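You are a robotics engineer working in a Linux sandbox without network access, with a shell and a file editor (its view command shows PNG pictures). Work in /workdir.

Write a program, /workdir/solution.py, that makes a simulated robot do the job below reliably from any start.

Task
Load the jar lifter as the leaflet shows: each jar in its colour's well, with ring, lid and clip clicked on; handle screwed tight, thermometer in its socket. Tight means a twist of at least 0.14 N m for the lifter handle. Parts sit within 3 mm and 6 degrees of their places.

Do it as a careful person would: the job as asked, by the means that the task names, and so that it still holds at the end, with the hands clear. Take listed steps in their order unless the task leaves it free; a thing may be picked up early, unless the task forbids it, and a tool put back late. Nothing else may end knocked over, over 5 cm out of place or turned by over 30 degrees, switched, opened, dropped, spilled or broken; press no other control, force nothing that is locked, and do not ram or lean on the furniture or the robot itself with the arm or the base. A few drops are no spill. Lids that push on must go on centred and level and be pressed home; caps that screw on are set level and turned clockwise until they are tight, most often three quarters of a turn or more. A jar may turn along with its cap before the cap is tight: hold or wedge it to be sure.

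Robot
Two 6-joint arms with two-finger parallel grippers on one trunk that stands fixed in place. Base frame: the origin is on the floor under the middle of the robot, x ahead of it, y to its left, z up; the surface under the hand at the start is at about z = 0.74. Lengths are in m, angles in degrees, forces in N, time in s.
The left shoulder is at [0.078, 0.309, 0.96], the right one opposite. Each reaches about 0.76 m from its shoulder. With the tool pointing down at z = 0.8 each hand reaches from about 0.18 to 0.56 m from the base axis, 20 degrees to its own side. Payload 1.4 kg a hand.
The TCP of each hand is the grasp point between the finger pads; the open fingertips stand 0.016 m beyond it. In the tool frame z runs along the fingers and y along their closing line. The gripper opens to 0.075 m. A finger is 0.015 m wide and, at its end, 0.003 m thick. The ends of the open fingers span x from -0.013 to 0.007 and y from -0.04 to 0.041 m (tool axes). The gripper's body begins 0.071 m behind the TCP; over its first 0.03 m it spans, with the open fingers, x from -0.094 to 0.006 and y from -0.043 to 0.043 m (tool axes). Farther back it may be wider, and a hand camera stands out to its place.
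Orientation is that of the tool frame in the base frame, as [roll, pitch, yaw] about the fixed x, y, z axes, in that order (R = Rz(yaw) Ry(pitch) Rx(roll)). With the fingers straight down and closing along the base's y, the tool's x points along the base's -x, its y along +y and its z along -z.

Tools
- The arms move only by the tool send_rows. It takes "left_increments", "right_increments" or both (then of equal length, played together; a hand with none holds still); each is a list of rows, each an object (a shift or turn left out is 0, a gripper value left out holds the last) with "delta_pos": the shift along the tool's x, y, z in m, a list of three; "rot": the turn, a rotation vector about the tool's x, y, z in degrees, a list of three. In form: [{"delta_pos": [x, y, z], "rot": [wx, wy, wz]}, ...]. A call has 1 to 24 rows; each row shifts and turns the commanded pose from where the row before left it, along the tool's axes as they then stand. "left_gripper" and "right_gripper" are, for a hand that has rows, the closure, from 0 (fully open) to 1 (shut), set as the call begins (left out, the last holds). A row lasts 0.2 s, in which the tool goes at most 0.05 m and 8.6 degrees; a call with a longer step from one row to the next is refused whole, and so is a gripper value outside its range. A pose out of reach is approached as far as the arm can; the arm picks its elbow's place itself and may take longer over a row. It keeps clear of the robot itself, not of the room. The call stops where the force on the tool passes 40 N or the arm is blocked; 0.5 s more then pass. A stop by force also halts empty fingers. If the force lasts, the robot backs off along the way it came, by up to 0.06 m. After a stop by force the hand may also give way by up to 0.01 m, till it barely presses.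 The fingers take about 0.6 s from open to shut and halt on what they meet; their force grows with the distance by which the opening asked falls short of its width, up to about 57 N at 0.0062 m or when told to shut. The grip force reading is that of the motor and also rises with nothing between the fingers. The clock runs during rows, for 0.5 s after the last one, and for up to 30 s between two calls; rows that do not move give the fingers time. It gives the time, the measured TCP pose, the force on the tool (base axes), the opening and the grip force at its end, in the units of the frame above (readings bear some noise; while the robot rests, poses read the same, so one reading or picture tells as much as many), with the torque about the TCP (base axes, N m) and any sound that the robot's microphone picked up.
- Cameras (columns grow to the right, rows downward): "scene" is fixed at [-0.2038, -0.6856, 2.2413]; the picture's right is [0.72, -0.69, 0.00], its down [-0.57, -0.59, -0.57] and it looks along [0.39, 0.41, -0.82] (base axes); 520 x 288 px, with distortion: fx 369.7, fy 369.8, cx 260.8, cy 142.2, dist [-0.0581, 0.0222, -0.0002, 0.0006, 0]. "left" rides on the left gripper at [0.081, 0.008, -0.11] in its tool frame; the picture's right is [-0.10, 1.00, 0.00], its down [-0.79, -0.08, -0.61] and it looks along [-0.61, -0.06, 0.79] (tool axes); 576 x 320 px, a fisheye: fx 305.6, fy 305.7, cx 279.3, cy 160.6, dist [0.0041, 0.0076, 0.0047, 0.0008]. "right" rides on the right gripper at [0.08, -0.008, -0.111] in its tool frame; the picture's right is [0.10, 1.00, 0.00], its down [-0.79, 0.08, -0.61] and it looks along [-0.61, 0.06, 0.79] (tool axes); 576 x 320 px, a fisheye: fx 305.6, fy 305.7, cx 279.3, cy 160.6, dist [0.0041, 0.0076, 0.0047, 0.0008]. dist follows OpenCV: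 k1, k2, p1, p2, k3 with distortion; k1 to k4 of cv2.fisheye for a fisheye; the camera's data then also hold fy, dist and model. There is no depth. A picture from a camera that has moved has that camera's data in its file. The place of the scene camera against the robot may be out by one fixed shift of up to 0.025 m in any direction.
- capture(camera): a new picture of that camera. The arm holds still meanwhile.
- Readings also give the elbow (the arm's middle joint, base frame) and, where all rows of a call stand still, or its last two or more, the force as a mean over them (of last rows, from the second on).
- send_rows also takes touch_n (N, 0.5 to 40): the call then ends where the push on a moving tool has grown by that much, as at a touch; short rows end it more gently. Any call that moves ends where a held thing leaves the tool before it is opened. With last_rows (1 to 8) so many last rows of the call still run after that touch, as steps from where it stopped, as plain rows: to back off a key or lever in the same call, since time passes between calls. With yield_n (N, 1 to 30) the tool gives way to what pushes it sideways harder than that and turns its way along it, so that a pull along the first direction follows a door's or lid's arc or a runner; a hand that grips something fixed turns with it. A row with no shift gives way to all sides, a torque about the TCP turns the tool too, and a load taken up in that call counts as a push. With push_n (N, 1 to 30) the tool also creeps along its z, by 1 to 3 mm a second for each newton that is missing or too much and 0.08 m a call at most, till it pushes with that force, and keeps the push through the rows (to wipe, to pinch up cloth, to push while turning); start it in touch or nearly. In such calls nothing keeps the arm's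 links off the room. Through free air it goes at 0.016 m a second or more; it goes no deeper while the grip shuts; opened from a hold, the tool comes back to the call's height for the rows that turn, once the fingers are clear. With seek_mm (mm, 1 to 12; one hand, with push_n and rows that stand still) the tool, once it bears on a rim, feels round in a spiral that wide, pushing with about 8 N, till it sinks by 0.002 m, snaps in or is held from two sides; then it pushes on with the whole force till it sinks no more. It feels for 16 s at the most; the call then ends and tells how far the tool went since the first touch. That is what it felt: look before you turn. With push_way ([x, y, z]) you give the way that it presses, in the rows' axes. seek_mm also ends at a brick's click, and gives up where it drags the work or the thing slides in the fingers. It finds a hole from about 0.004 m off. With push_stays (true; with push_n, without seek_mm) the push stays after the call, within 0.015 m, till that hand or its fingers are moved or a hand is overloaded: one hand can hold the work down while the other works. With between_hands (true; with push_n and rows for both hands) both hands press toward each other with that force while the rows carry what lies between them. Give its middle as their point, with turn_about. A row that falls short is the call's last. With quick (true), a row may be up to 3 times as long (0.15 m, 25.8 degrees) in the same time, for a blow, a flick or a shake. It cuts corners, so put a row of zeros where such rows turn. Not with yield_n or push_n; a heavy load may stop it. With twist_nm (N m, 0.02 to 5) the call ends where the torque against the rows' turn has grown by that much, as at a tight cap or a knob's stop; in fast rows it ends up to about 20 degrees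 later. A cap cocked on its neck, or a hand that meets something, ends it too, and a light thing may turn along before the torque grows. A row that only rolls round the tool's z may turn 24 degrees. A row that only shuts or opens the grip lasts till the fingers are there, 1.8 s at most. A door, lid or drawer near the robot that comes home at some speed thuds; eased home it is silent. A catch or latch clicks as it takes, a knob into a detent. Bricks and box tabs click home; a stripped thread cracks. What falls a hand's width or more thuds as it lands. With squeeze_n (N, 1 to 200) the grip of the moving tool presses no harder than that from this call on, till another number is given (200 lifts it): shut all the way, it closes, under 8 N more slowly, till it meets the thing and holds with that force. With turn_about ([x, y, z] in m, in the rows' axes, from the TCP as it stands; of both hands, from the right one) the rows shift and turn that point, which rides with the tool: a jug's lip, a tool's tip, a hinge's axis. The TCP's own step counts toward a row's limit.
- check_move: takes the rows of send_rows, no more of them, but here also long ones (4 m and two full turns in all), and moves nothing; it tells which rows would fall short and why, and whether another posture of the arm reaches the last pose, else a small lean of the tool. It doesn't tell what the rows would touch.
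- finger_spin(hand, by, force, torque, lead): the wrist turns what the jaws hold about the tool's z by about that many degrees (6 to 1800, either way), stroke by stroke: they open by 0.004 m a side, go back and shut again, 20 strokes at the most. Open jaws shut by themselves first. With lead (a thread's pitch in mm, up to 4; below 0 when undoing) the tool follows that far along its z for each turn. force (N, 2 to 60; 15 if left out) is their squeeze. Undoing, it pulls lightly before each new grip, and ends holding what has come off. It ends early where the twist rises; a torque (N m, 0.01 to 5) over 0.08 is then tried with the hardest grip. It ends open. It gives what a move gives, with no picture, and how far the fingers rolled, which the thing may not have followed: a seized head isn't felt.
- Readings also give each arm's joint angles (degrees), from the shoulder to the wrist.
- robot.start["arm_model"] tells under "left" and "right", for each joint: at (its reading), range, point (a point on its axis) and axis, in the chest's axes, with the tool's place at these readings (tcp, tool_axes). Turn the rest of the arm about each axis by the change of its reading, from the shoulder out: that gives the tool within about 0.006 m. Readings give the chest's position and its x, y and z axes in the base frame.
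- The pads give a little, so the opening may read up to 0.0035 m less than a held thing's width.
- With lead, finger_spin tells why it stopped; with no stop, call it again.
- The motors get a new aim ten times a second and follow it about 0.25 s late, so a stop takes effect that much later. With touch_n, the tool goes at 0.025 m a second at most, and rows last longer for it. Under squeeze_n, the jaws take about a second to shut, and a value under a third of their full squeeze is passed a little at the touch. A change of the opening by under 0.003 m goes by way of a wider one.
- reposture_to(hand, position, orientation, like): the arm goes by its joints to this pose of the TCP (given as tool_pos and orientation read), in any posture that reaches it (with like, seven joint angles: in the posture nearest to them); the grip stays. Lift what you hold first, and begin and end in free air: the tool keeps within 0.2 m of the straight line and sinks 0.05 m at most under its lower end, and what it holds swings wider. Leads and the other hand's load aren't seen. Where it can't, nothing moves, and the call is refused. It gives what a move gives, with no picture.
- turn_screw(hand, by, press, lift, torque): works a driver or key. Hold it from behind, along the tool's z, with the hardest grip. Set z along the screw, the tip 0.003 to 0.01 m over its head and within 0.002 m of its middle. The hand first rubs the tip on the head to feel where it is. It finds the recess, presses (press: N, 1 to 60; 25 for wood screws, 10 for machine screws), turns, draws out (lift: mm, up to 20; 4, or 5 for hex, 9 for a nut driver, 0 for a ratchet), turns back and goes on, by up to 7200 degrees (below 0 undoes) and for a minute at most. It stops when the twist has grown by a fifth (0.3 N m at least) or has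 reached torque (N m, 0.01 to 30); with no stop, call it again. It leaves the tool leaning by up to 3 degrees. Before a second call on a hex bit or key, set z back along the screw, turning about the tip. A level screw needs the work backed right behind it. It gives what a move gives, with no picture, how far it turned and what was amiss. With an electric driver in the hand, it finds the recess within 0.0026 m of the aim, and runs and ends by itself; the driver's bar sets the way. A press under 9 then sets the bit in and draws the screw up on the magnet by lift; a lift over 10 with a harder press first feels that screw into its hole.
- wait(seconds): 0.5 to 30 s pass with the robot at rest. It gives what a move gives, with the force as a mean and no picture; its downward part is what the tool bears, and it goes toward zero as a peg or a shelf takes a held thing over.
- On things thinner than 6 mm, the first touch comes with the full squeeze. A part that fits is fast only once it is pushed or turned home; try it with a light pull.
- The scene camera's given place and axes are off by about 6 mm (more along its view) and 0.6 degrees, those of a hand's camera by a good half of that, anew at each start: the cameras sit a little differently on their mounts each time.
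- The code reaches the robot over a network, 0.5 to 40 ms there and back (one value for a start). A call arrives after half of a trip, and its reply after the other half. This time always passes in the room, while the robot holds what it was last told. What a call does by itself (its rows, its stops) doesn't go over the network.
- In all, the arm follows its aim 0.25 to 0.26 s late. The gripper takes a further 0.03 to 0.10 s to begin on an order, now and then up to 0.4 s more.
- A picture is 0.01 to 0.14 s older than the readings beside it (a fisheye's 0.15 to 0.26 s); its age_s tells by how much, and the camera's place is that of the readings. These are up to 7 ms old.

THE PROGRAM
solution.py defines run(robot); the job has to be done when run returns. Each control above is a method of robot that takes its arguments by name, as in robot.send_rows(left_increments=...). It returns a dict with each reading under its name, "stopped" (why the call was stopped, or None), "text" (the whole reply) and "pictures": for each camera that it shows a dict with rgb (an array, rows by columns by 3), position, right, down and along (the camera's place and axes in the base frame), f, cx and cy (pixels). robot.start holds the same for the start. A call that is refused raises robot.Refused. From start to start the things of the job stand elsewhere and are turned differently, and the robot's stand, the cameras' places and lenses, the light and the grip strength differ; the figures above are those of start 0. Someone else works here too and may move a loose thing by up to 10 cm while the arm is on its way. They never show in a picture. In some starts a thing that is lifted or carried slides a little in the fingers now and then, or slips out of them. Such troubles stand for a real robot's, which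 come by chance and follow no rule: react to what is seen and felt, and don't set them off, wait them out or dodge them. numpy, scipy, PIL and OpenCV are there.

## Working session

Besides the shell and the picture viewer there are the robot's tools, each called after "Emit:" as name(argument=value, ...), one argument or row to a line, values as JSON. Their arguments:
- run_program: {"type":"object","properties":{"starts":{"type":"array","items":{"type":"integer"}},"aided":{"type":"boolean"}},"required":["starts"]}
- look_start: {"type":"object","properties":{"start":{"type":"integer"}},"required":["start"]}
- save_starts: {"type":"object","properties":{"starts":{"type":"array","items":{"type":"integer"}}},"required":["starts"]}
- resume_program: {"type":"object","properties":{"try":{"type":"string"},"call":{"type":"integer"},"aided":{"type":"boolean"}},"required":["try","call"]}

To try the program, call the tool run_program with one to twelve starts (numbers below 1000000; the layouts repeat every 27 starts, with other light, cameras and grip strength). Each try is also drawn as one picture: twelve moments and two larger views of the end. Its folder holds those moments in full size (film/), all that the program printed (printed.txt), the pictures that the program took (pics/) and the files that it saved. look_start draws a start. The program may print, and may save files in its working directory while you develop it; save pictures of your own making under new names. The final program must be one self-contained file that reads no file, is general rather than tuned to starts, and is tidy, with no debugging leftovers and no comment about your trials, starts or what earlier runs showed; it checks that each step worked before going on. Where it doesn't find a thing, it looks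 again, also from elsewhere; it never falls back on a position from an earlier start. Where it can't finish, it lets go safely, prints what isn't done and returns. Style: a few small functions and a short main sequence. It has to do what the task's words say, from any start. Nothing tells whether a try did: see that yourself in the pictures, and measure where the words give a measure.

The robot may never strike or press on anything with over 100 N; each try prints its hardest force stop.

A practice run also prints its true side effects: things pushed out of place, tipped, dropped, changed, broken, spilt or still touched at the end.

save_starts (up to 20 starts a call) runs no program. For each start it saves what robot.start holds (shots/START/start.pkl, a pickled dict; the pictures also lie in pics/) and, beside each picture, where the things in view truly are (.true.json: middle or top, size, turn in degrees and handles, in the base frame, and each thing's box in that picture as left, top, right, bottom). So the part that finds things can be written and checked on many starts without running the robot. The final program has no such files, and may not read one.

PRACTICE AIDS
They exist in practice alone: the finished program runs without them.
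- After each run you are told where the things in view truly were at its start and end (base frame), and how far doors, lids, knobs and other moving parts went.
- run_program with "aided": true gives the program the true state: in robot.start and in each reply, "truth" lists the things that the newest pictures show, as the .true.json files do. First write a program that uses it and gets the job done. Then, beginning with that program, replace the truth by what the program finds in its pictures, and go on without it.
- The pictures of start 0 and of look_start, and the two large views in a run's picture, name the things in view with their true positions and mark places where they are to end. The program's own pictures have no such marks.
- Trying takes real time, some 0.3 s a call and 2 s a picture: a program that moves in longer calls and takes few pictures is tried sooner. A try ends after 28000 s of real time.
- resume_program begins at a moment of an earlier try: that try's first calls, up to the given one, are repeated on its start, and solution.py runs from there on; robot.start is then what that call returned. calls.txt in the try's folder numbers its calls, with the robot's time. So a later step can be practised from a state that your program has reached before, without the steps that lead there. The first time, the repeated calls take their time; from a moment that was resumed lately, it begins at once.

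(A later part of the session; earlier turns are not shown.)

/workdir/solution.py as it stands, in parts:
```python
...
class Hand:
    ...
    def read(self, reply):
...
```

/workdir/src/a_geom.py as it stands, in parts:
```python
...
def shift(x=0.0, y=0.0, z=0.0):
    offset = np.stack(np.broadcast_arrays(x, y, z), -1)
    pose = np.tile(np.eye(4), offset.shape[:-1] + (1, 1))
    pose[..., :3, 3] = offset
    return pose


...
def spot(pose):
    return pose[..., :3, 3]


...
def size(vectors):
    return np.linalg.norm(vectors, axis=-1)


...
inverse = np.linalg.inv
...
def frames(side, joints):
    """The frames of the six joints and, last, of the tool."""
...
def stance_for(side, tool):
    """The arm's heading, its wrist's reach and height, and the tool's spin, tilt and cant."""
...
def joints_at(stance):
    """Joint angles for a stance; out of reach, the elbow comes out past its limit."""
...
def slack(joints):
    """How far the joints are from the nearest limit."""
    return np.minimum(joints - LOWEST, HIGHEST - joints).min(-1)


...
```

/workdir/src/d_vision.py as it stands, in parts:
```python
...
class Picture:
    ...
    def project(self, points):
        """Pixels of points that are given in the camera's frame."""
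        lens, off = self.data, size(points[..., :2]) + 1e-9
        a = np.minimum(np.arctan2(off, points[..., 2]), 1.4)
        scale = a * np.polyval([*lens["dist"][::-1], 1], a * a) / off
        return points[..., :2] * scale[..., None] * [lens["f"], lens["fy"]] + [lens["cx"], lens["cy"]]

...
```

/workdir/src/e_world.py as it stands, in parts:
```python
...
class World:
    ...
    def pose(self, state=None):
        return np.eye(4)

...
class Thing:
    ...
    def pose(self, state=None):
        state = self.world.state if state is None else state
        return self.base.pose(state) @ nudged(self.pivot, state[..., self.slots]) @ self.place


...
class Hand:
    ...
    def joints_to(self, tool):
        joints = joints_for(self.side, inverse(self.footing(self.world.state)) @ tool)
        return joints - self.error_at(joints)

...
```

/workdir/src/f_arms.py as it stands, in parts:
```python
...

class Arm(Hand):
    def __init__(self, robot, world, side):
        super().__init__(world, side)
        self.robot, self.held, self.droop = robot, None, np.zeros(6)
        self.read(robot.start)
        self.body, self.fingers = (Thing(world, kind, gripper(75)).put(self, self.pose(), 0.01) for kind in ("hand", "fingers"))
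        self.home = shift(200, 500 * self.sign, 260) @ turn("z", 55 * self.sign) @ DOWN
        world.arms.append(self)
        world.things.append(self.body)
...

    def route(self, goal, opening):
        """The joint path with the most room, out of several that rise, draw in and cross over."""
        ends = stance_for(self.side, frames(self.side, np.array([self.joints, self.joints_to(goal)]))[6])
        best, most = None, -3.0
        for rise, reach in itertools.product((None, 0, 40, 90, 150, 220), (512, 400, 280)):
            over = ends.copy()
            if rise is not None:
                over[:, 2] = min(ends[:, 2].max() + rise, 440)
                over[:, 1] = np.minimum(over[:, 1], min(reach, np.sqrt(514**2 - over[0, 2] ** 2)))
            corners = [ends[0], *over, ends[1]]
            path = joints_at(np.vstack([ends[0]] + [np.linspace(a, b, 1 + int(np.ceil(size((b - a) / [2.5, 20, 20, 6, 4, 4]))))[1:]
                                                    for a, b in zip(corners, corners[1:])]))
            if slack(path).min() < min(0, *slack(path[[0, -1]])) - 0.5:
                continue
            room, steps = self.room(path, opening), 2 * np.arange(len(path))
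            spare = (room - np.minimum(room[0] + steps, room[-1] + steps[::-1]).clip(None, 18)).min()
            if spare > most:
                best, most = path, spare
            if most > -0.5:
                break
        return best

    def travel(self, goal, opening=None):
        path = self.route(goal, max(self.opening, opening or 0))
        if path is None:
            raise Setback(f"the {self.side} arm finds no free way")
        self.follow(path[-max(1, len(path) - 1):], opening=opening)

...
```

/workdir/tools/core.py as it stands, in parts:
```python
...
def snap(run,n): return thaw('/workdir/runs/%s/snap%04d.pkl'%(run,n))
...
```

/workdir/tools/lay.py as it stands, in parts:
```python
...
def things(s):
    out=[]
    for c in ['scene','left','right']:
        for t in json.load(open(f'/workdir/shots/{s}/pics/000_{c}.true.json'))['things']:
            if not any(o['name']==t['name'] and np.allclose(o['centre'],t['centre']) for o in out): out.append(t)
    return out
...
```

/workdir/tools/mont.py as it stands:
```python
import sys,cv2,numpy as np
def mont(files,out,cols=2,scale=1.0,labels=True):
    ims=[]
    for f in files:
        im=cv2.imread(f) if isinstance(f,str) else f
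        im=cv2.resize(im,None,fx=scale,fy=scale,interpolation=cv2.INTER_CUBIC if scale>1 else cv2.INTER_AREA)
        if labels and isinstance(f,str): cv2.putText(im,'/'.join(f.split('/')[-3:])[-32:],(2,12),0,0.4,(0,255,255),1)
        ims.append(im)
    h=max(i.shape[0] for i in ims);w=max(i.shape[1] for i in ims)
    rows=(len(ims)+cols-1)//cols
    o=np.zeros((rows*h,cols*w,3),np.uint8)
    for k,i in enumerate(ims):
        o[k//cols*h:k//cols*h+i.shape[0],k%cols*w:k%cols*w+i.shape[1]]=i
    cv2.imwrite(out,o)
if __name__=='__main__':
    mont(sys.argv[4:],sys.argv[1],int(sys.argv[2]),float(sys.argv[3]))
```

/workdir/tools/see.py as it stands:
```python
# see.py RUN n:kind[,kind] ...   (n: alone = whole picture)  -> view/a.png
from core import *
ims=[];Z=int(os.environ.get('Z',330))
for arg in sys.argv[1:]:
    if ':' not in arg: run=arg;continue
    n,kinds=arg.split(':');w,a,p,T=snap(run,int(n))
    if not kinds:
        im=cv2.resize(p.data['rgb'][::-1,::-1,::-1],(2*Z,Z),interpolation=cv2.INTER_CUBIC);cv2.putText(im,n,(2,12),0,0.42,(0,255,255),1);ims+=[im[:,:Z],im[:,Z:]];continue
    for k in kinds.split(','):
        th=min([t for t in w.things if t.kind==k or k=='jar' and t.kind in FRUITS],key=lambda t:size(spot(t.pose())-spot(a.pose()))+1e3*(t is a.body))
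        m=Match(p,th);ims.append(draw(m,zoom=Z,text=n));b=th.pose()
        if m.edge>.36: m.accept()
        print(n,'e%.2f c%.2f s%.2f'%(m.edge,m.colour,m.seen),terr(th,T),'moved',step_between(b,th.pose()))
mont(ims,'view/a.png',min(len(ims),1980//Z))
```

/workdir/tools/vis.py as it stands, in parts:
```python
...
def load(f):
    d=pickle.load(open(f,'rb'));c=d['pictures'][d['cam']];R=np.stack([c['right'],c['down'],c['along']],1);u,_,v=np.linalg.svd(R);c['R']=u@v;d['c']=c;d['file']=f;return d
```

```bash
cd /workdir && cat > tools/mock.py <<'E'
# kinematic stand-in for the robot (with joint deadband): catches crashes and refused rows before a real run
import os;os.environ['OMP_NUM_THREADS']=os.environ['OPENBLAS_NUM_THREADS']='1'
import sys,pickle,numpy as np
from scipy.spatial.transform import Rotation as Ro
G={};exec(open('/workdir/src/a_geom.py').read(),G)
B=np.array([0.3, 0.75, 0.3, 0.4, 0.3, 0.3])
class Mock:
    class Refused(Exception): pass
    def __init__(s,n):
        sys.path.insert(0,'/workdir/tools');from lay import things
        s.start=pickle.load(open(f'/workdir/shots/{n}/start.pkl','rb'));s.start['truth']=things(n);s.r=dict(s.start,text='time');s.n=s.pics=0;s.r['left_mean force']=s.r['right_mean force']=[0,0,0];s.r['stopped']=s.start['stopped']=None;s.start.pop('time');s.cmd={};s.q={}
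        for h in('left','right'):
            T=G['shift'](*np.array(s.r[h+'_tool_pos'])*1000-[0,0,740]);T[:3,:3]=Ro.from_euler('xyz',s.r[h+'_orientation'],degrees=True).as_matrix();s.cmd[h]=T;s.q[h]=G['joints_for'](h,T)
    def send_rows(s,**kw):
        s.r=dict(s.r);s.n+=1
        for h in('left','right'):
            rows=kw.get(h+'_increments')
            if rows is None: continue
            assert 1<=len(rows)<=24
            TT=[]
            for r in rows:
                d,w=r.get('delta_pos',[0]*3),r.get('rot',[0]*3);assert np.linalg.norm(d)<=.05 and np.linalg.norm(w)<=8.6,r
                M=np.eye(4);M[:3,3]=np.array(d)*1000;M[:3,:3]=Ro.from_rotvec(w,degrees=True).as_matrix();s.cmd[h]=s.cmd[h]@M;TT.append(s.cmd[h])
            for a in G['joints_for'](h,np.array(TT)): s.q[h]=s.q[h].clip(a-B,a+B)
            T=G['frames'](h,s.q[h])[6]
            s.r[h+'_tool_pos']=list((T[:3,3]+[0,0,740])/1000);s.r[h+'_orientation']=list(Ro.from_matrix(T[:3,:3]).as_euler('xyz',degrees=True));s.r['time']+=.5+.2*len(rows)
            if h+'_gripper' in kw: assert 0<=kw[h+'_gripper']<=1;s.r[h+'_opening']=.075*(1-kw[h+'_gripper'])
        return s.r
    def capture(s,camera): s.n+=1;s.pics+=1;return dict(s.start,pictures={camera:dict(s.start['pictures'][camera],rgb=s.start['pictures'][camera]['rgb']*0+90)})
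if __name__=='__main__':
    m=Mock(int(sys.argv[1]));os.system('rm -rf /tmp/mock');os.makedirs('/tmp/mock');os.chdir('/tmp/mock');g={};exec(compile(open('/workdir/solution.py').read(),'/workdir/solution.py','exec'),g);g['run'](m);print('mock ok',m.n,m.r['time'])
E
python3 tools/mock.py 0; tail -15 /tmp/mock/log.txt | cut -c1-200
```

```text
Setback('the left arm finds no free way')
mock ok 67 131.69999999999996
[67] Traceback (most recent call last):
 File "/workdir/solution.py", line 757, in run
 try: main(Spy(robot))
 ~~~~^^^^^^^^^^^^
 File "/workdir/solution.py", line 835, in main
 observe(o,spot(seat(entry+15)),T)
 ~~~~~~~^^^^^^^^^^^^^^^^^^^^^^^^^^
 File "/workdir/solution.py", line 814, in observe
 o.travel(T[i],75);say('observer',C[i][0],C[i][1]-hd,C[i][2],o.look(*things),terr(things[-1]))
 ~~~~~~~~^^^^^^^^^
 File "/workdir/solution.py", line 690, in travel
 raise Setback(f"the {self.side} arm finds no free way")
Setback: the left arm finds no free way

[67] cpu 10.99
```

```bash
cd /workdir && python3 - <<'E'
s=open('src/f_arms.py').read()
a=s.index("    def route(");b=s.index("    def travel(")
s=s[:a]+'''    def route(self, goal, opening):
        """The joint path to a pose that leaves the most room, or None."""
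        best, most = None, -4.0
        for path in detours(stance_for(self.side, frames(self.side, np.array([self.joints, self.joints_to(goal)]))[6])):
            if most < -0.5 and slack(path).min() > min(0, *slack(path[[0, -1]])) - 0.5:
                room, steps = self.room(path, opening), 1.5 * np.arange(len(path))
                spare = (room - np.minimum(room[0] + steps, room[-1] + steps[::-1]).clip(None, 18)).min()
                if spare > most:
                    best, most = path, spare
        return best

'''+s[b:]
s=s.replace('''class Arm(Hand):''','''def detours(ends):
    """Joint paths between two stances: straight, then ever higher, then at random."""
    rng = np.random.default_rng(0)
    for n in range(-1, 100):
        over = ends.copy()
        if n >= 0:
            over[:, 2] = ends[:, 2].max() + 45 * (n % 5)
            over += (n > 4) * rng.uniform([-25, -200, -50, -30, -20, -15], [25, 30, 0, 30, 20, 15], (1 + n % 2, 6))
            over[:, 2] = over[:, 2].clip(None, 440)
            over[:, 1] = over[:, 1].clip(120, np.sqrt(514**2 - over[:, 2] ** 2))
        legs = [np.linspace(a, b, 1 + int(np.ceil(size((b - a) / [2.5, 20, 20, 6, 4, 4]))))[1:]
                for a, b in itertools.pairwise([ends[0], *over, ends[1]])]
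        yield joints_at(np.vstack([ends[0], *legs]))


class Arm(Hand):''')
open('src/f_arms.py','w').write(s)
E
./mk exp/p2.py; for s in 0 9; do python3 tools/mock.py $s; grep -e PLAN -e observer -e screw -e 'seat cost' /tmp/mock/log.txt | cut -c1-100; done
```

```text
mock ok 210 382.2000000000007
[47] PLAN handle right 2.22 -50.00
[60] seat cost 0.01 [85 90 95 100 105 305 310 315 320 325 330] 95
[67] observer 70 -75.00 45 [F, F] handle est-true [-209.0 106.0 104.2] true [606 -83 12] tilt 86/0.0
[71] observer 70 15.00 45 [F, F] handle est-true [-209.0 106.0 104.2] true [606 -83 12] tilt 86/0.0 
[95] screw with left 13 0.00
[120] PLAN thermometer right 0.82 42.00
[132] seat cost 0.00 [0 5 10 15 20 25 30 35 40 45 50 55 60 65 70 75 80 85 90 315 320 325 330 335 340
[139] observer 70 -75.00 55 [F, F] thermometer est-true [141.2 279.1 101.0] true [330 -232 12] tilt 
[143] observer 160 15.00 45 [F, F] thermometer est-true [141.2 279.1 101.0] true [330 -232 12] tilt 
mock ok 125 271.8
[48] PLAN handle right 1.58 75.00
[58] seat cost 0.00 [150 155 160 165 170 175 180 185 190 195 200 205 210 215 220 225 230 235 240 245
[65] observer 70 -75.00 45 [F, F] handle est-true [90.0 429.0 100.2] true [355 -383 16] tilt 90/0.0 
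[68] observer 70 0.00 55 [F, F] handle est-true [90.0 429.0 100.2] true [355 -383 16] tilt 90/0.0 ya
[102] screw with left 13 0.00
[125] PLAN thermometer left inf -90.00
```

Emit:
run_program(
  starts=[0,9,13],
  aided=true,
)

```text
start 0: the program ran to its end; ended at 156 s after 78 calls; force stops 0; side effects: lifter handle is still touched; picture: runs/015_start0/film.png
truly, at the start (base frame, m): jar lifter middle [0.397, 0.023, 0.761], turned 108.0 degrees; bottled plum jar middle [0.435, 0.221, 0.781], turned -18.0 degrees; rubber ring middle [0.435, -0.169, 0.762], turned -90.0 degrees; bottling lid middle [0.523, -0.2, 0.747], turned 44.0 degrees; bottled apricot jar middle [0.297, 0.327, 0.781], turned 28.0 degrees; rubber ring middle [0.435, -0.255, 0.762], turned -90.0 degrees; bottling lid middle [0.741, -0.249, 0.747], turned 124.0 degrees; bottled gooseberry jar middle [0.674, 0.255, 0.781], turned -72.0 degrees; rubber ring middle [0.435, -0.341, 0.762], turned -90.0 degrees; bottling lid middle [0.52, -0.384, 0.747], turned 87.0 degrees; bottling thermometer middle [0.33, -0.232, 0.752], turned -145.0 degrees; spring clip middle [0.572, 0.081, 0.759], turned 16.0 degrees; spring clip middle [0.484, 0.316, 0.759], turned 126.0 degrees; spring clip middle [0.585, 0.207, 0.759], turned -108.0 degrees; lifter handle middle [0.606, -0.083, 0.752], turned -94.0 degrees; ring board middle [0.435, -0.255, 0.752], turned -90.0 degrees
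truly, at the end (base frame, m): jar lifter middle [0.397, 0.023, 0.761], turned 108.0 degrees; bottled plum jar middle [0.435, 0.221, 0.781], turned -18.0 degrees; rubber ring middle [0.435, -0.169, 0.762], turned -90.0 degrees; bottling lid middle [0.523, -0.2, 0.747], turned 44.0 degrees; bottled apricot jar middle [0.297, 0.327, 0.781], turned 28.0 degrees; rubber ring middle [0.435, -0.255, 0.762], turned -90.0 degrees; bottling lid middle [0.741, -0.249, 0.747], turned 124.0 degrees; bottled gooseberry jar middle [0.674, 0.255, 0.781], turned -72.0 degrees; rubber ring middle [0.435, -0.341, 0.762], turned -90.0 degrees; bottling lid middle [0.52, -0.384, 0.747], turned 87.0 degrees; bottling thermometer middle [0.33, -0.232, 0.752], turned -145.0 degrees; spring clip middle [0.572, 0.081, 0.759], turned 16.0 degrees; spring clip middle [0.484, 0.316, 0.759], turned 126.0 degrees; spring clip middle [0.585, 0.207, 0.759], turned -108.0 degrees; lifter handle middle [0.4, 0.026, 0.853], turned 101.0 degrees; ring board middle [0.435, -0.255, 0.752], turned -90.0 degrees
KeyError('right_mean force')

start 9: the program ran to its end; ended at 288 s after 130 calls; force stops 0; side effects: none; picture: runs/015_start9/film.png
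truly, at the start (base frame, m): jar lifter middle [0.445, 0.046, 0.761], turned -92.0 degrees; bottled plum jar middle [0.369, 0.21, 0.781], turned 85.0 degrees; rubber ring middle [0.338, -0.137, 0.762], turned -94.0 degrees; bottling lid middle [0.453, -0.145, 0.747], turned -99.0 degrees; bottled apricot jar middle [0.576, 0.236, 0.781], turned -143.0 degrees; rubber ring middle [0.332, -0.222, 0.762], turned -94.0 degrees; bottling lid middle [0.647, 0.123, 0.747], turned 143.0 degrees; bottled gooseberry jar middle [0.525, 0.394, 0.781], turned -105.0 degrees; rubber ring middle [0.326, -0.308, 0.762], turned -94.0 degrees; bottling lid middle [0.457, -0.337, 0.747], turned 119.0 degrees; bottling thermometer middle [0.788, -0.135, 0.752], turned -36.0 degrees; spring clip middle [0.409, 0.386, 0.759], turned -23.0 degrees; spring clip middle [0.472, 0.21, 0.759], turned -97.0 degrees; spring clip middle [0.627, 0.34, 0.759], turned 99.0 degrees; lifter handle middle [0.355, -0.383, 0.756], turned 50.0 degrees; ring board middle [0.332, -0.222, 0.752], turned -94.0 degrees
truly, at the end (base frame, m): jar lifter middle [0.445, 0.046, 0.761], turned -92.0 degrees; bottled plum jar middle [0.369, 0.21, 0.781], turned 85.0 degrees; rubber ring middle [0.338, -0.136, 0.762], turned -94.0 degrees; bottling lid middle [0.453, -0.145, 0.747], turned -99.0 degrees; bottled apricot jar middle [0.576, 0.236, 0.781], turned -143.0 degrees; rubber ring middle [0.332, -0.222, 0.762], turned -94.0 degrees; bottling lid middle [0.647, 0.123, 0.747], turned 143.0 degrees; bottled gooseberry jar middle [0.525, 0.394, 0.781], turned -105.0 degrees; rubber ring middle [0.326, -0.308, 0.762], turned -94.0 degrees; bottling lid middle [0.457, -0.337, 0.747], turned 119.0 degrees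; bottling thermometer middle [0.788, -0.135, 0.752], turned -36.0 degrees; spring clip middle [0.409, 0.386, 0.759], turned -23.0 degrees; spring clip middle [0.472, 0.21, 0.759], turned -97.0 degrees; spring clip middle [0.627, 0.34, 0.759], turned 99.0 degrees; lifter handle middle [0.238, -0.357, 0.752], turned 101.0 degrees; ring board middle [0.332, -0.222, 0.752], turned -94.0 degrees

start 13: the program ran to its end; ended at 396 s after 190 calls; force stops 0; side effects: none; picture: runs/015_start13/film.png
truly, at the start (base frame, m): jar lifter middle [0.456, -0.039, 0.761], turned -92.0 degrees; bottled plum jar middle [0.61, 0.195, 0.781], turned 177.0 degrees; rubber ring middle [0.344, -0.225, 0.762], turned -92.0 degrees; bottling lid middle [0.747, -0.317, 0.747], turned -73.0 degrees; bottled apricot jar middle [0.662, 0.097, 0.781], turned -154.0 degrees; rubber ring middle [0.34, -0.311, 0.762], turned -92.0 degrees; bottling lid middle [0.608, -0.028, 0.747], turned -16.0 degrees; bottled gooseberry jar middle [0.294, 0.194, 0.781], turned 169.0 degrees; rubber ring middle [0.337, -0.397, 0.762], turned -92.0 degrees; bottling lid middle [0.576, -0.387, 0.747], turned 162.0 degrees; bottling thermometer middle [0.55, -0.26, 0.752], turned -61.0 degrees; spring clip middle [0.439, 0.156, 0.759], turned -143.0 degrees; spring clip middle [0.521, 0.205, 0.759], turned -109.0 degrees; spring clip middle [0.464, 0.362, 0.759], turned 166.0 degrees; lifter handle middle [0.562, -0.18, 0.752], turned -42.0 degrees; ring board middle [0.34, -0.311, 0.752], turned -92.0 degrees
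truly, at the end (base frame, m): jar lifter middle [0.456, -0.039, 0.761], turned -92.0 degrees; bottled plum jar middle [0.61, 0.195, 0.781], turned 177.0 degrees; rubber ring middle [0.344, -0.225, 0.762], turned -92.0 degrees; bottling lid middle [0.747, -0.317, 0.747], turned -73.0 degrees; bottled apricot jar middle [0.662, 0.097, 0.781], turned -154.0 degrees; rubber ring middle [0.34, -0.311, 0.762], turned -92.0 degrees; bottling lid middle [0.608, -0.028, 0.747], turned -16.0 degrees; bottled gooseberry jar middle [0.294, 0.194, 0.781], turned 169.0 degrees; rubber ring middle [0.337, -0.397, 0.762], turned -92.0 degrees; bottling lid middle [0.576, -0.387, 0.747], turned 162.0 degrees; bottling thermometer middle [0.552, -0.26, 0.752], turned -45.0 degrees; spring clip middle [0.439, 0.156, 0.759], turned -143.0 degrees; spring clip middle [0.521, 0.205, 0.759], turned -109.0 degrees; spring clip middle [0.464, 0.362, 0.759], turned 166.0 degrees; lifter handle middle [0.515, -0.09, 0.765], turned 73.0 degrees; ring board middle [0.34, -0.311, 0.752], turned -92.0 degrees
```

```bash
cd /workdir && cut -c1-200 runs/015_start9/log.txt | head -70
```

```text
[48] PLAN handle right 1.57 75.00
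[50] [F] handle est-true [104.0 -22.0 1.0] true [251 -361 15] tilt 89/90.0 yaw -96.0/50
[52] [F] handle est-true [117.0 -26.0 4.0] true [238 -357 12] tilt 86/90.0 yaw 101.0/50
[57] settled T [0.1 1.1 -0.1 -0.5 0.2 0.6]
[59] gripped 0.00 38.70 [-0.1 0.1 -0.1 -0.0 0.0 0.0]
[61] [F] handle est-true [114.7 -24.8 52.0] true [238 -357 12] tilt 86/90.6 yaw 101.0/50 inhand [0.0 0.0 0.0 0.0 0.0 0.0] 0.00
[62] seat cost 0.00 [150 155 160 165 170 175 180 185 190 195 200 205 210 215 220 225 230 235 240 245 250 255 260 265 270 275 280 285 290 295] 195
[67] [F, F] handle est-true [208.8 403.9 104.9] true [238 -357 12] tilt 86/0.1 yaw 101.0/103 [2.0 0.9 18.7 -0.0 -0.1 0.1]
[71] observer 70 -90.00 45 [T, F] handle est-true [208.8 403.9 104.9] true [238 -357 12] tilt 86/0.1 yaw 101.0/103
[74] observer 110 -30.00 55 [T, F] handle est-true [208.8 403.9 104.9] true [238 -357 12] tilt 86/0.1 yaw 101.0/103
[80] [F, F, T, F] pred [0.1 0.3 12.7] own [0.1 0.3 12.7] seen [0.1 0.3 12.7 0.3 0.2 -0.9]
[82] [F, F, T, F] pred [0.1 0.3 12.7] own [0.1 0.3 12.7] seen [0.1 0.3 12.7 0.3 0.2 -0.9]
[82] handle est-true [207.3 403.0 98.9] true [238 -357 12] tilt 86/0.3 yaw 101.0/102
[83] down 9 [1.2 1.8 10.9 0.4 -0.1 -0.2] [-0.27, 0.57, 0.55]
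[84] down 6 [0.2 1.5 6.2 -0.1 -0.2 0.3] [-0.14, -0.2, 0.37]
[85] down 3 [0.1 0.2 2.7 -0.2 -0.1 0.2] [-0.18, -0.19, 0.76]
[86] down 0 [0.7 -1.0 -0.3 -0.3 0.0 0.1] [-0.28, -0.07, 0.86]
[87] down -3 [-0.2 -0.0 -3.4 -0.3 -0.0 0.1] [0.11, 0.15, 0.99]
[88] down -6 [0.9 -0.1 -6.4 -0.1 0.0 -0.1] [-0.68, 0.01, 0.8]
[89] push 2 [-9.6 -9.2 -22.9 -2.6 2.2 0.6] [-0.06, -0.31, 0.58]
[90] push 5 [-34.7 -35.4 -56.6 -8.2 7.2 1.7] [0.27, 0.2, 0.4]
[91] handle est-true [181.2 378.2 28.3] true [238 -357 12] tilt 86/10.9 yaw 101.0/105 [-34.7 -35.4 -56.6 -8.2 7.2 1.7]
[94] turn 10 [1.4 -2.1 -61.1 -0.3 0.1 -10.1] [0.6 3.1 -2.7 -16.1 -51.6 -49.4]
[95] turn 20 [-0.4 -0.7 -61.4 -0.3 0.0 -19.7] [1.0 6.3 -1.6 -50.5 56.1 -151.1]
[96] turn 30 [-1.0 -0.4 -61.5 -0.2 0.2 -29.5] [0.6 13.8 -1.5 -114.7 184.5 -441.7]
[97] turn 40 [-2.8 -0.1 -61.6 -0.2 0.9 -40.1] [-0.1 -1.3 -2.0 2.6 -66.7 96.3]
[101] released [T, F] handle est-true [207.0 403.0 29.6] true [238 -357 12] tilt 86/0.0 yaw 101.0/-92 lifter est-true [-0.0 0.0 0.0] true [445 46 21] tilt 0/0.0 yaw -92.0/-92 [-0.0 -0.0 -56.6 0.0 0.0 
[105] screw with left 13 0.00
[122] stroke [[-8, -18, -29, -46, -61, -57, -37, -59, -45], [-3, 3, -1, 2, 0, 3, 2, 4, 3]] [-5.5 5.5 -0.4]
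[126] [T, F] handle est-true [210.2 413.0 37.3] true [238 -357 12] tilt 86/8.2 yaw 101.0/-92 lifter est-true [-0.0 0.0 0.0] true [445 46 21] tilt 0/0.0 yaw -92.0/-92
[130] PLAN thermometer left inf -90.00
[130] cpu 14.51
```

```bash
cd /workdir && cut -c1-220 runs/015_start0/log.txt | head -22;  cut -c1-200 runs/015_start13/log.txt | head -36
```

```text
[47] PLAN handle right 2.21 -50.00
[50] [T] handle est-true [2.6 -0.4 -0.9] true [606 -83 12] tilt 86/84.9 yaw -94.0/-96
[52] [T] handle est-true [2.3 -0.2 -0.7] true [606 -83 12] tilt 86/85.0 yaw -94.0/-96
[53] settled T [-0.2 0.1 -0.2 -0.2 -0.0 -0.1]
[55] gripped 30.70 56.50 [-0.1 0.4 0.1 -0.2 -0.2 -0.1]
[57] [T] handle est-true [2.9 -1.1 1.9] true [601 -85 49] tilt 84/84.5 yaw -93.0/-97 inhand [0.1 -0.1 -0.1 0.3 -0.9 0.3] 30.70
[58] seat cost 0.01 [85 90 95 100 105 305 310 315 320 325 330] 320
[63] [T, T] handle est-true [-0.8 0.0 -2.3] true [397 26 120] tilt 1/0.8 yaw 102.0/68 [-0.9 4.0 19.5 0.8 0.1 0.2]
[66] observer 110 -75.00 55 [T, T] handle est-true [-0.1 0.1 -1.1] true [396 26 119] tilt 1/0.8 yaw 102.0/68
[68] observer 160 -45.00 55 [T, T] handle est-true [-0.3 2.1 1.8] true [396 24 116] tilt 1/0.8 yaw 102.0/68
[74] [T, T, T, T] pred [0.4 0.3 14.8] own [0.0 -0.1 14.3] seen [0.2 -0.2 14.1 0.2 -0.6 -0.9]
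[76] [T, T, T, T] pred [0.2 -0.2 14.1] own [0.2 -0.2 14.0] seen [0.2 -0.3 14.0 0.1 -0.5 -0.9]
[76] handle est-true [-0.5 -0.4 -2.8] true [397 23 115] tilt 0/0.6 yaw 101.0/67
[77] down 9 [2.9 3.7 12.9 0.6 -0.8 -0.3] [0.22, 2.28, -1.15]
[78]  !! None ['right hand out of reach, approached as far as the arm can: row 1 (row 1: the arm would meet the other arm; short by 0.008 m and 1.0 degrees)']
[78] Traceback (most recent call last):
 File "solution.py", line 761, in run
 try: main(Spy(robot))
 ~~~~^^^^^^^^^^^^
 File "solution.py", line 846, in main
 a.glide(seat(up)@inverse(inh()),1,free=F);say('down',up,rel(part,seat()),a.reply[a.side+'_mean force'])
       ~~~~~~~^^^^^^^^^^^^^^^^^^^^^^
[46] PLAN handle right 2.07 -42.00
[49] [T] handle est-true [0.9 -0.0 -0.4] true [562 -180 12] tilt 86/85.3 yaw -42.0/-40
[51] [T] handle est-true [0.7 -0.3 -0.3] true [562 -180 12] tilt 86/85.4 yaw -42.0/-40
[52] settled T [0.1 -0.3 0.6 -0.0 -0.1 -0.2]
[54] gripped 30.60 58.20 [0.3 -0.1 0.2 -0.0 -0.1 0.1]
[56] [T] handle est-true [0.8 1.1 0.3] true [558 -181 54] tilt 85/84.5 yaw -43.0/-39 inhand [-0.5 -0.0 0.5 -0.8 0.2 -0.8] 30.60
[57] seat cost 0.01 [135 140 145 150 155 160 275 280 285 290 295 300] 145
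[61] [T, T] handle est-true [-0.1 -1.1 -2.4] true [455 -36 116] tilt 2/0.7 yaw 20.0/53 [-1.7 2.6 15.4 0.5 0.5 0.1]
[64] observer 110 -75.00 55 [T, T] handle est-true [-1.2 -1.7 -1.3] true [455 -36 115] tilt 1/1.2 yaw 20.0/53
[66] observer 160 -60.00 55 [T, T] handle est-true [-1.0 -1.6 -1.4] true [455 -36 115] tilt 1/1.2 yaw 20.0/53
[72] [T, T, T, T] pred [-0.2 -0.0 14.4] own [-0.5 0.8 14.3] seen [-0.1 1.0 14.3 0.8 -0.4 -1.7]
[78] [T, T, T, T] pred [0.5 -0.8 14.7] own [0.0 -0.7 14.5] seen [0.2 -0.7 14.5 0.4 -0.2 -1.6]
[83] [T, T, T, T] pred [-0.0 0.3 13.9] own [0.4 -0.4 13.9] seen [0.6 -0.3 13.9 -0.1 0.2 -0.5]
[89] [T, T, T, T] pred [0.6 -0.2 14.0] own [0.5 -0.4 13.9] seen [0.5 -0.3 13.9 0.3 -0.1 -1.3]
[89] handle est-true [-0.7 -1.7 -1.9] true [457 -38 114] tilt 1/0.3 yaw 18.0/51
[90] down 9 [0.8 0.3 8.3 0.0 -0.1 -0.3] [0.9, 1.56, 0.09]
[91] down 6 [0.6 0.3 7.9 -0.0 -0.1 -0.1] [0.38, 1.61, 1.18]
[92] down 3 [0.6 0.1 7.3 -0.0 -0.2 -0.1] [-0.84, 0.28, 2.26]
[93] down 0 [2.8 -0.8 6.9 -0.5 -0.8 0.3] [-0.73, 1.34, 4.08]
[94] down -3 [4.0 -1.2 6.7 -0.4 -1.1 0.0] [-1.63, 1.34, 4.94]
[95] down -6 [4.4 -1.4 6.4 -0.5 -1.2 -0.0] [-2.17, 0.39, 5.06]
[96] push 2 [4.5 -1.7 6.6 -0.6 -1.3 0.1] [-0.94, -0.82, 2.39]
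[97] push 5 [3.9 -1.1 6.1 -0.5 -1.3 0.1] [-0.54, 0.66, 6.46]
[98] handle est-true [-1.4 -1.5 -3.6] true [460 -38 108] tilt 2/1.5 yaw 20.0/53 [4.4 -1.1 6.2 -0.5 -1.4 0.1]
[101] turn 10 [4.3 -3.7 7.5 -0.5 -0.9 -10.2] [3.0 5.0 -0.9 -76.5 62.3 -128.7]
[105] released [T, T] handle est-true [-48.1 57.4 75.0] true [515 -90 25] tilt 98/10.1 yaw 73.0/-92 lifter est-true [-0.1 0.0 0.0] true [456 -39 21] tilt 0/0.0 yaw -92.0/-92 [-0.0 -0.1 2.9 -5.1 8.7 -0
[109] screw with left 12 30.00
[126] stroke [[-112, -90, -54, -72, -38, -34], [0, 1, 0, 5, 1, 3]] [6.2 -3.2 0.5]
[130] [F, F] handle est-true [-48.1 57.4 75.0] true [515 -90 25] tilt 98/10.1 yaw 73.0/-92 lifter est-true [-0.1 0.0 0.0] true [456 -39 21] tilt 0/0.0 yaw -92.0/-92
[135] PLAN thermometer right 1.83 -42.00
[138] [F] thermometer est-true [0.0 0.0 0.0] true [550 -260 12] tilt 82/82.0 yaw -46.0/-61
[140] [F] thermometer est-true [0.0 0.0 0.0] true [550 -260 12] tilt 82/82.0 yaw -46.0/-61
[141] settled T [-0.4 -0.4 -0.5 -0.1 0.2 -0.3]
[143] gripped 0.00 45.60 [-0.5 -0.6 -1.0 -0.0 0.2 -0.1]
[145] [F] thermometer est-true [-2.3 0.3 48.1] true [552 -260 12] tilt 82/81.8 yaw -45.0/-61 inhand [0.0 0.0 0.0 0.0 0.0 0.0] 0.00
[146] seat cost 0.00 [130 135 140 145 150 155 160 165 170 275 280 285 290 295 300 305 310 315] 295
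```

```bash
cd /workdir && Z=495 python3 tools/see.py 015_start13 88: 88:handle 64:handle 89: 89:handle 015_start0 66:handle | cut -c1-150
```

```text
88 e0.96 c0.44 s0.72 handle est-true [-0.6 -1.7 -1.8] true [457 -38 114] tilt 1/0.4 yaw 18.0/51 moved [ 0.0 -0.0 -0.0 -0.0 -0.0 -0.0]
64 e0.59 c0.70 s0.88 handle est-true [-0.4 -1.5 -1.6] true [455 -36 115] tilt 1/0.7 yaw 20.0/53 moved [-0.5 -0.8 -0.2 -0.3  0.2 -0.0]
89 e0.61 c0.56 s0.83 handle est-true [-0.7 -1.7 -1.9] true [457 -38 114] tilt 1/0.3 yaw 18.0/51 moved [-0.0  0.0 -0.0  0.0 -0.0 -0.0]
66 e0.67 c0.54 s0.86 handle est-true [ 0.0  0.0 -1.1] true [396  26 119] tilt 1/0.8 yaw 102.0/68 moved [-0.1  0.0  0.2  0.0 -0.0  0.0]
```

View /workdir/view/a.png

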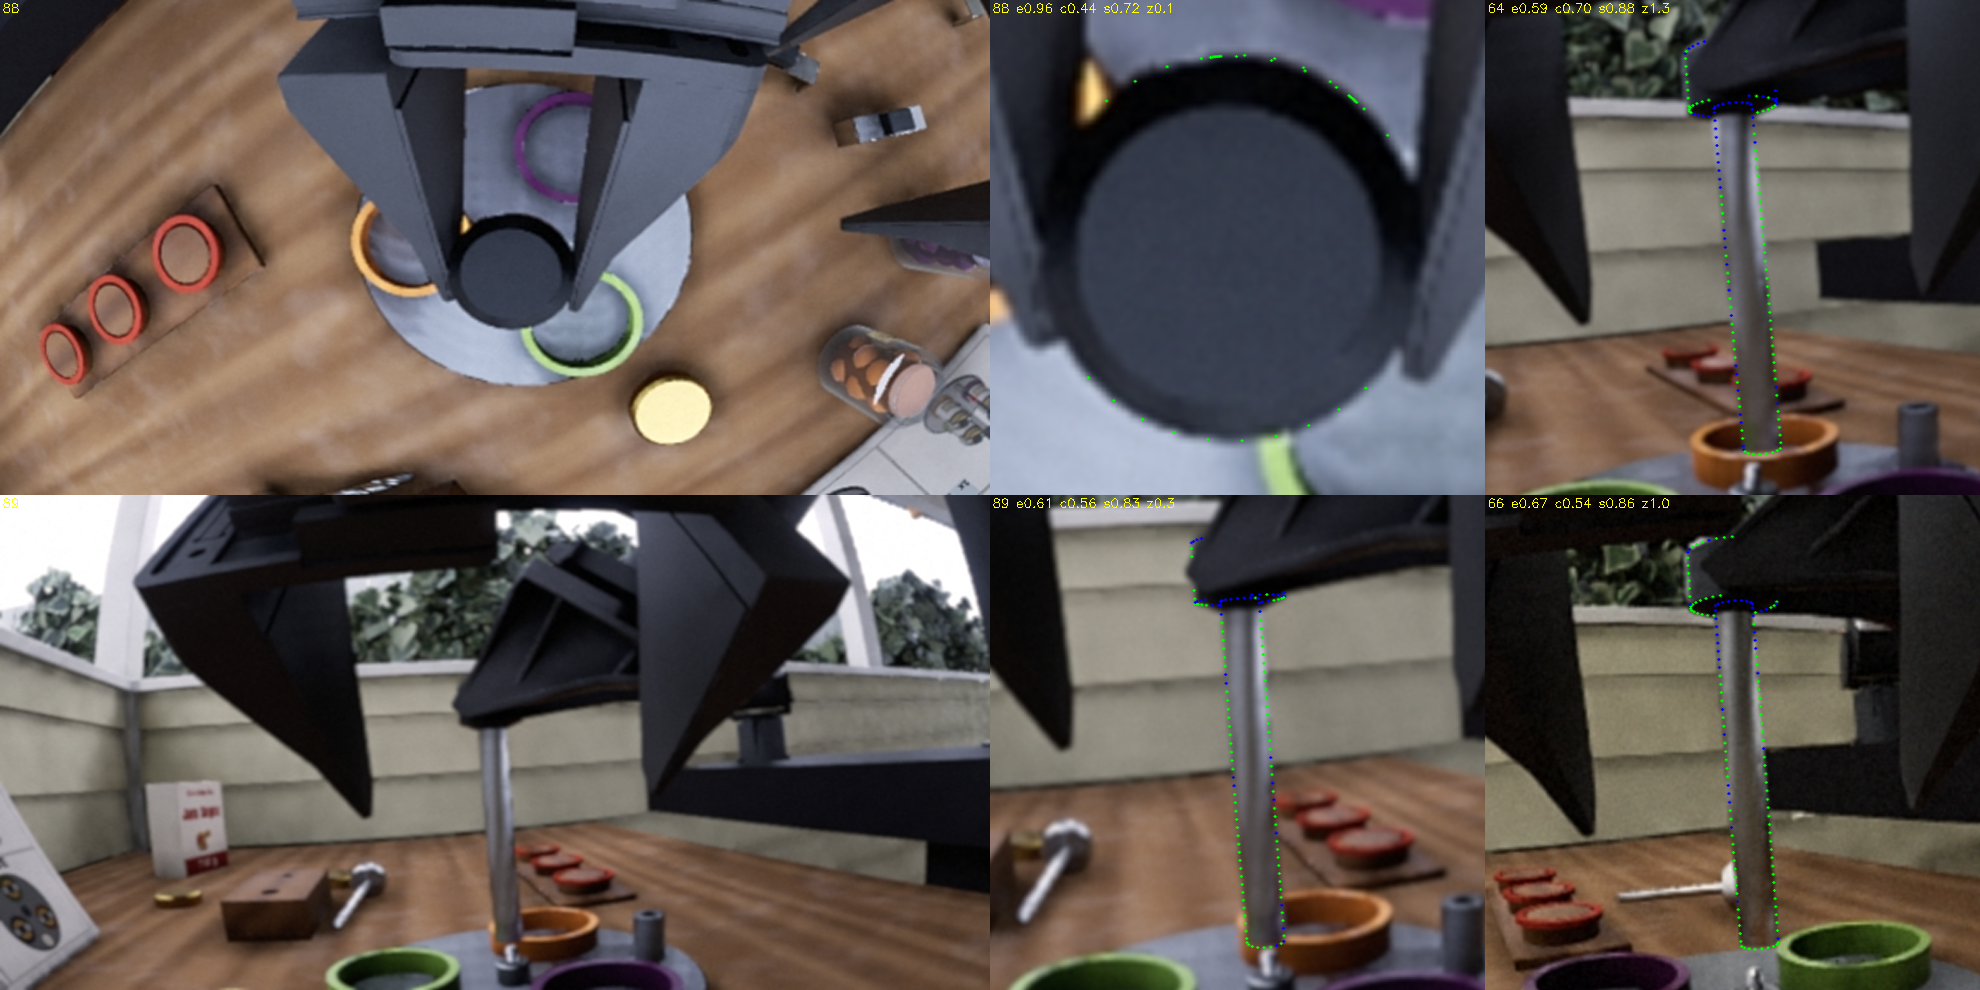

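```bash
cd /workdir && cat tools/dims.py | head -40; python3 - <<'E'
import sys;sys.path.insert(0,'tools')
from core import *
ims=[]
for run,n,k,z,wd in [('015_start13',51,'handle',134,150),('015_start13',49,'handle',0,60),('015_start13',89,'handle',-5,60),('015_start13',98,'handle',-5,60),('015_start13',140,'thermometer',120,200),('015_start9',126,'lifter',30,50)]:
    w,a,p,T=snap(run,n);th=next(t for t in w.things if t.kind==k);c=p.project(spot(inverse(p.camera)@th.pose()@shift(z=z)));Z=330;s=Z/wd
    ims.append(cv2.warpAffine((255*(p.data['rgb'][...,::-1]/255.)**.7).astype('u1'),np.array([[-s,0,Z/2+s*c[0]],[0,-s,Z/2+s*c[1]]]),(Z,Z),flags=cv2.INTER_CUBIC))
mont(ims,'view/a.png',6)
E
```

```text
from t3 import *
from scipy.spatial import cKDTree
def fitdims(views,build,dims,its=6,posesig=(1.5,0.7),quiet=False,reach=2.5):
    K=list(dims);g=np.array(list(dims.values()),float);views=[dict(r,p=P(r),x=np.zeros(6)) for r in views]
    for it in range(its):
        H=np.eye(len(g))*0.5;b=np.zeros(len(g));S=build(**dict(zip(K,g)));Sd=[build(**dict(zip(K,g+e*1e-3))) for e in np.eye(len(g))];res=[]
        for r in views:
            p=r['p'];rel=nudged(r['rel'],r['x']);eye=spot(inverse(rel));L=np.vstack([s.edges(eye) for s in S])
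            L=L[(sum(s.passed(L[:,:3],eye) for s in S if s.paint!='glass')<.5)&(lookup(p.free,p.project(moved(rel,L[:,:3])))|(r['kind']=='fingers'))]
            if len(L)<20: continue
            u=p.project(moved(rel,L[:,:3]));t=p.project(moved(rel,L[:,:3]+L[:,3:]/10))-u;n=t[:,::-1]*[1,-1]/size(t)[:,None];off,ok=p.edges_near(u,n,reach)
            J=[((p.project(moved(nudged(r['rel'],r['x']+e*1e-3),L[:,:3]))-u)*n).sum(1)*1e3 for e in np.eye(6)]
            for s2 in Sd:
                L2=np.vstack([s.edges(eye) for s in s2]);d,i=cKDTree(np.c_[L2[:,:3],abs(L2[:,3:])]).query(np.c_[L[:,:3],abs(L[:,3:])]);J.append(((p.project(moved(rel,L2[i,:3]))-u)*n).sum(1)*1e3*(d<0.01))
            J=np.array(J);w=ok/(1+(off/.6)**2);M=(J*w)@J.T;v=J@(w*off);pr=1/np.repeat(posesig,3)**2;M[:6,:6]+=np.diag(pr);v[:6]-=pr*r['x']
            Mi=inverse(M[:6,:6]);H+=M[6:,6:]-M[6:,:6]@Mi@M[:6,6:];b+=v[6:]-M[6:,:6]@Mi@v[:6];r['u']=(Mi@v[:6],Mi@M[:6,6:]);res.append(np.mean(w))
        d=np.linalg.solve(H,b)*1.3;g+=d
        for r in views:
            if 'u' in r: r['x']=r['x']+r['u'][0]-r['u'][1]@d
    print(len(views),round(np.mean(res),3),{k:round(float(v),2) for k,v in zip(K,g)},'mean pose',np.mean([r['x'] for r in views],0));return views
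sel=lambda k,n=30:sorted([r for r in R if r['kind'] in k and r['seen']>.75 and r['edge']>.45],key=lambda r:size(spot(r['rel'])))[:n]
if __name__=='__main__':
    fitdims(sel(['clip']),lambda a,b,t,u,l,w,i,top:[box('black',(-a,a),(-b,b),(t,top)),box('steel',(-l,l),(-w,w),(u,t)),box('steel',(i,l),(-w,w),(0,u)),box('steel',(-l,-i),(-w,w),(0,u))],dict(a=10.2,b=7.6,t=26,u=24.5,l=32,w=9.1,i=30.5,top=37.5),10)
    fitdims(sel(['handle']),lambda R,k,r,top,bot:[Tube('black',R,k,top),Tube('steel',r,bot,k,3.3)],dict(R=16,k=123,r=7,top=145,bot=0),10)
    fitdims(sel(['thermometer']),lambda R,k,r,top,bot:[Tube('black',R,k,top),Tube('steel',r,bot,k)],dict(R=19,k=113,r=3,top=125,bot=0),10)
    fitdims(sel(['lifter']),lambda t,top,ro,ri,d,sy,sr,sh,sb,br,bh:[Tube('s',100,0,t),Tube('s',sr,t,sh,sb,(0,-sy)),Tube('s',br,t,bh),Tube('s',2.7,bh,31.5)]+[Tube('s',ro,t,top,ri,np.array(a)*d/63) for a in WELLS.values()],dict(t=8.8,top=24.4,ro=34.6,ri=29.3,d=63,sy=79,sr=9,sh=39,sb=3.8,br=8.8,bh=21.5),8)
    fitdims(sel(['ring']),lambda a,b:[Tube('s',a,0,4,b)],dict(a=28,b=22.5),4)
    fitdims(sel(['lid']),lambda a,b,h:[Tube('s',a,0,15),Tube('s',b,0,h)],dict(a=24,b=26.5,h=12.5),4)
    fitdims(sel(FRUITS),lambda R,sh,n,nh,s,sl:[Tube('glass',R,0,sh),Tube('glass',n,sh,nh),Tube('s',s,sl,82.5)],dict(R=28,sh=70.5,n=21.7,nh=81,s=18.5,sl=72.5),6)
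```

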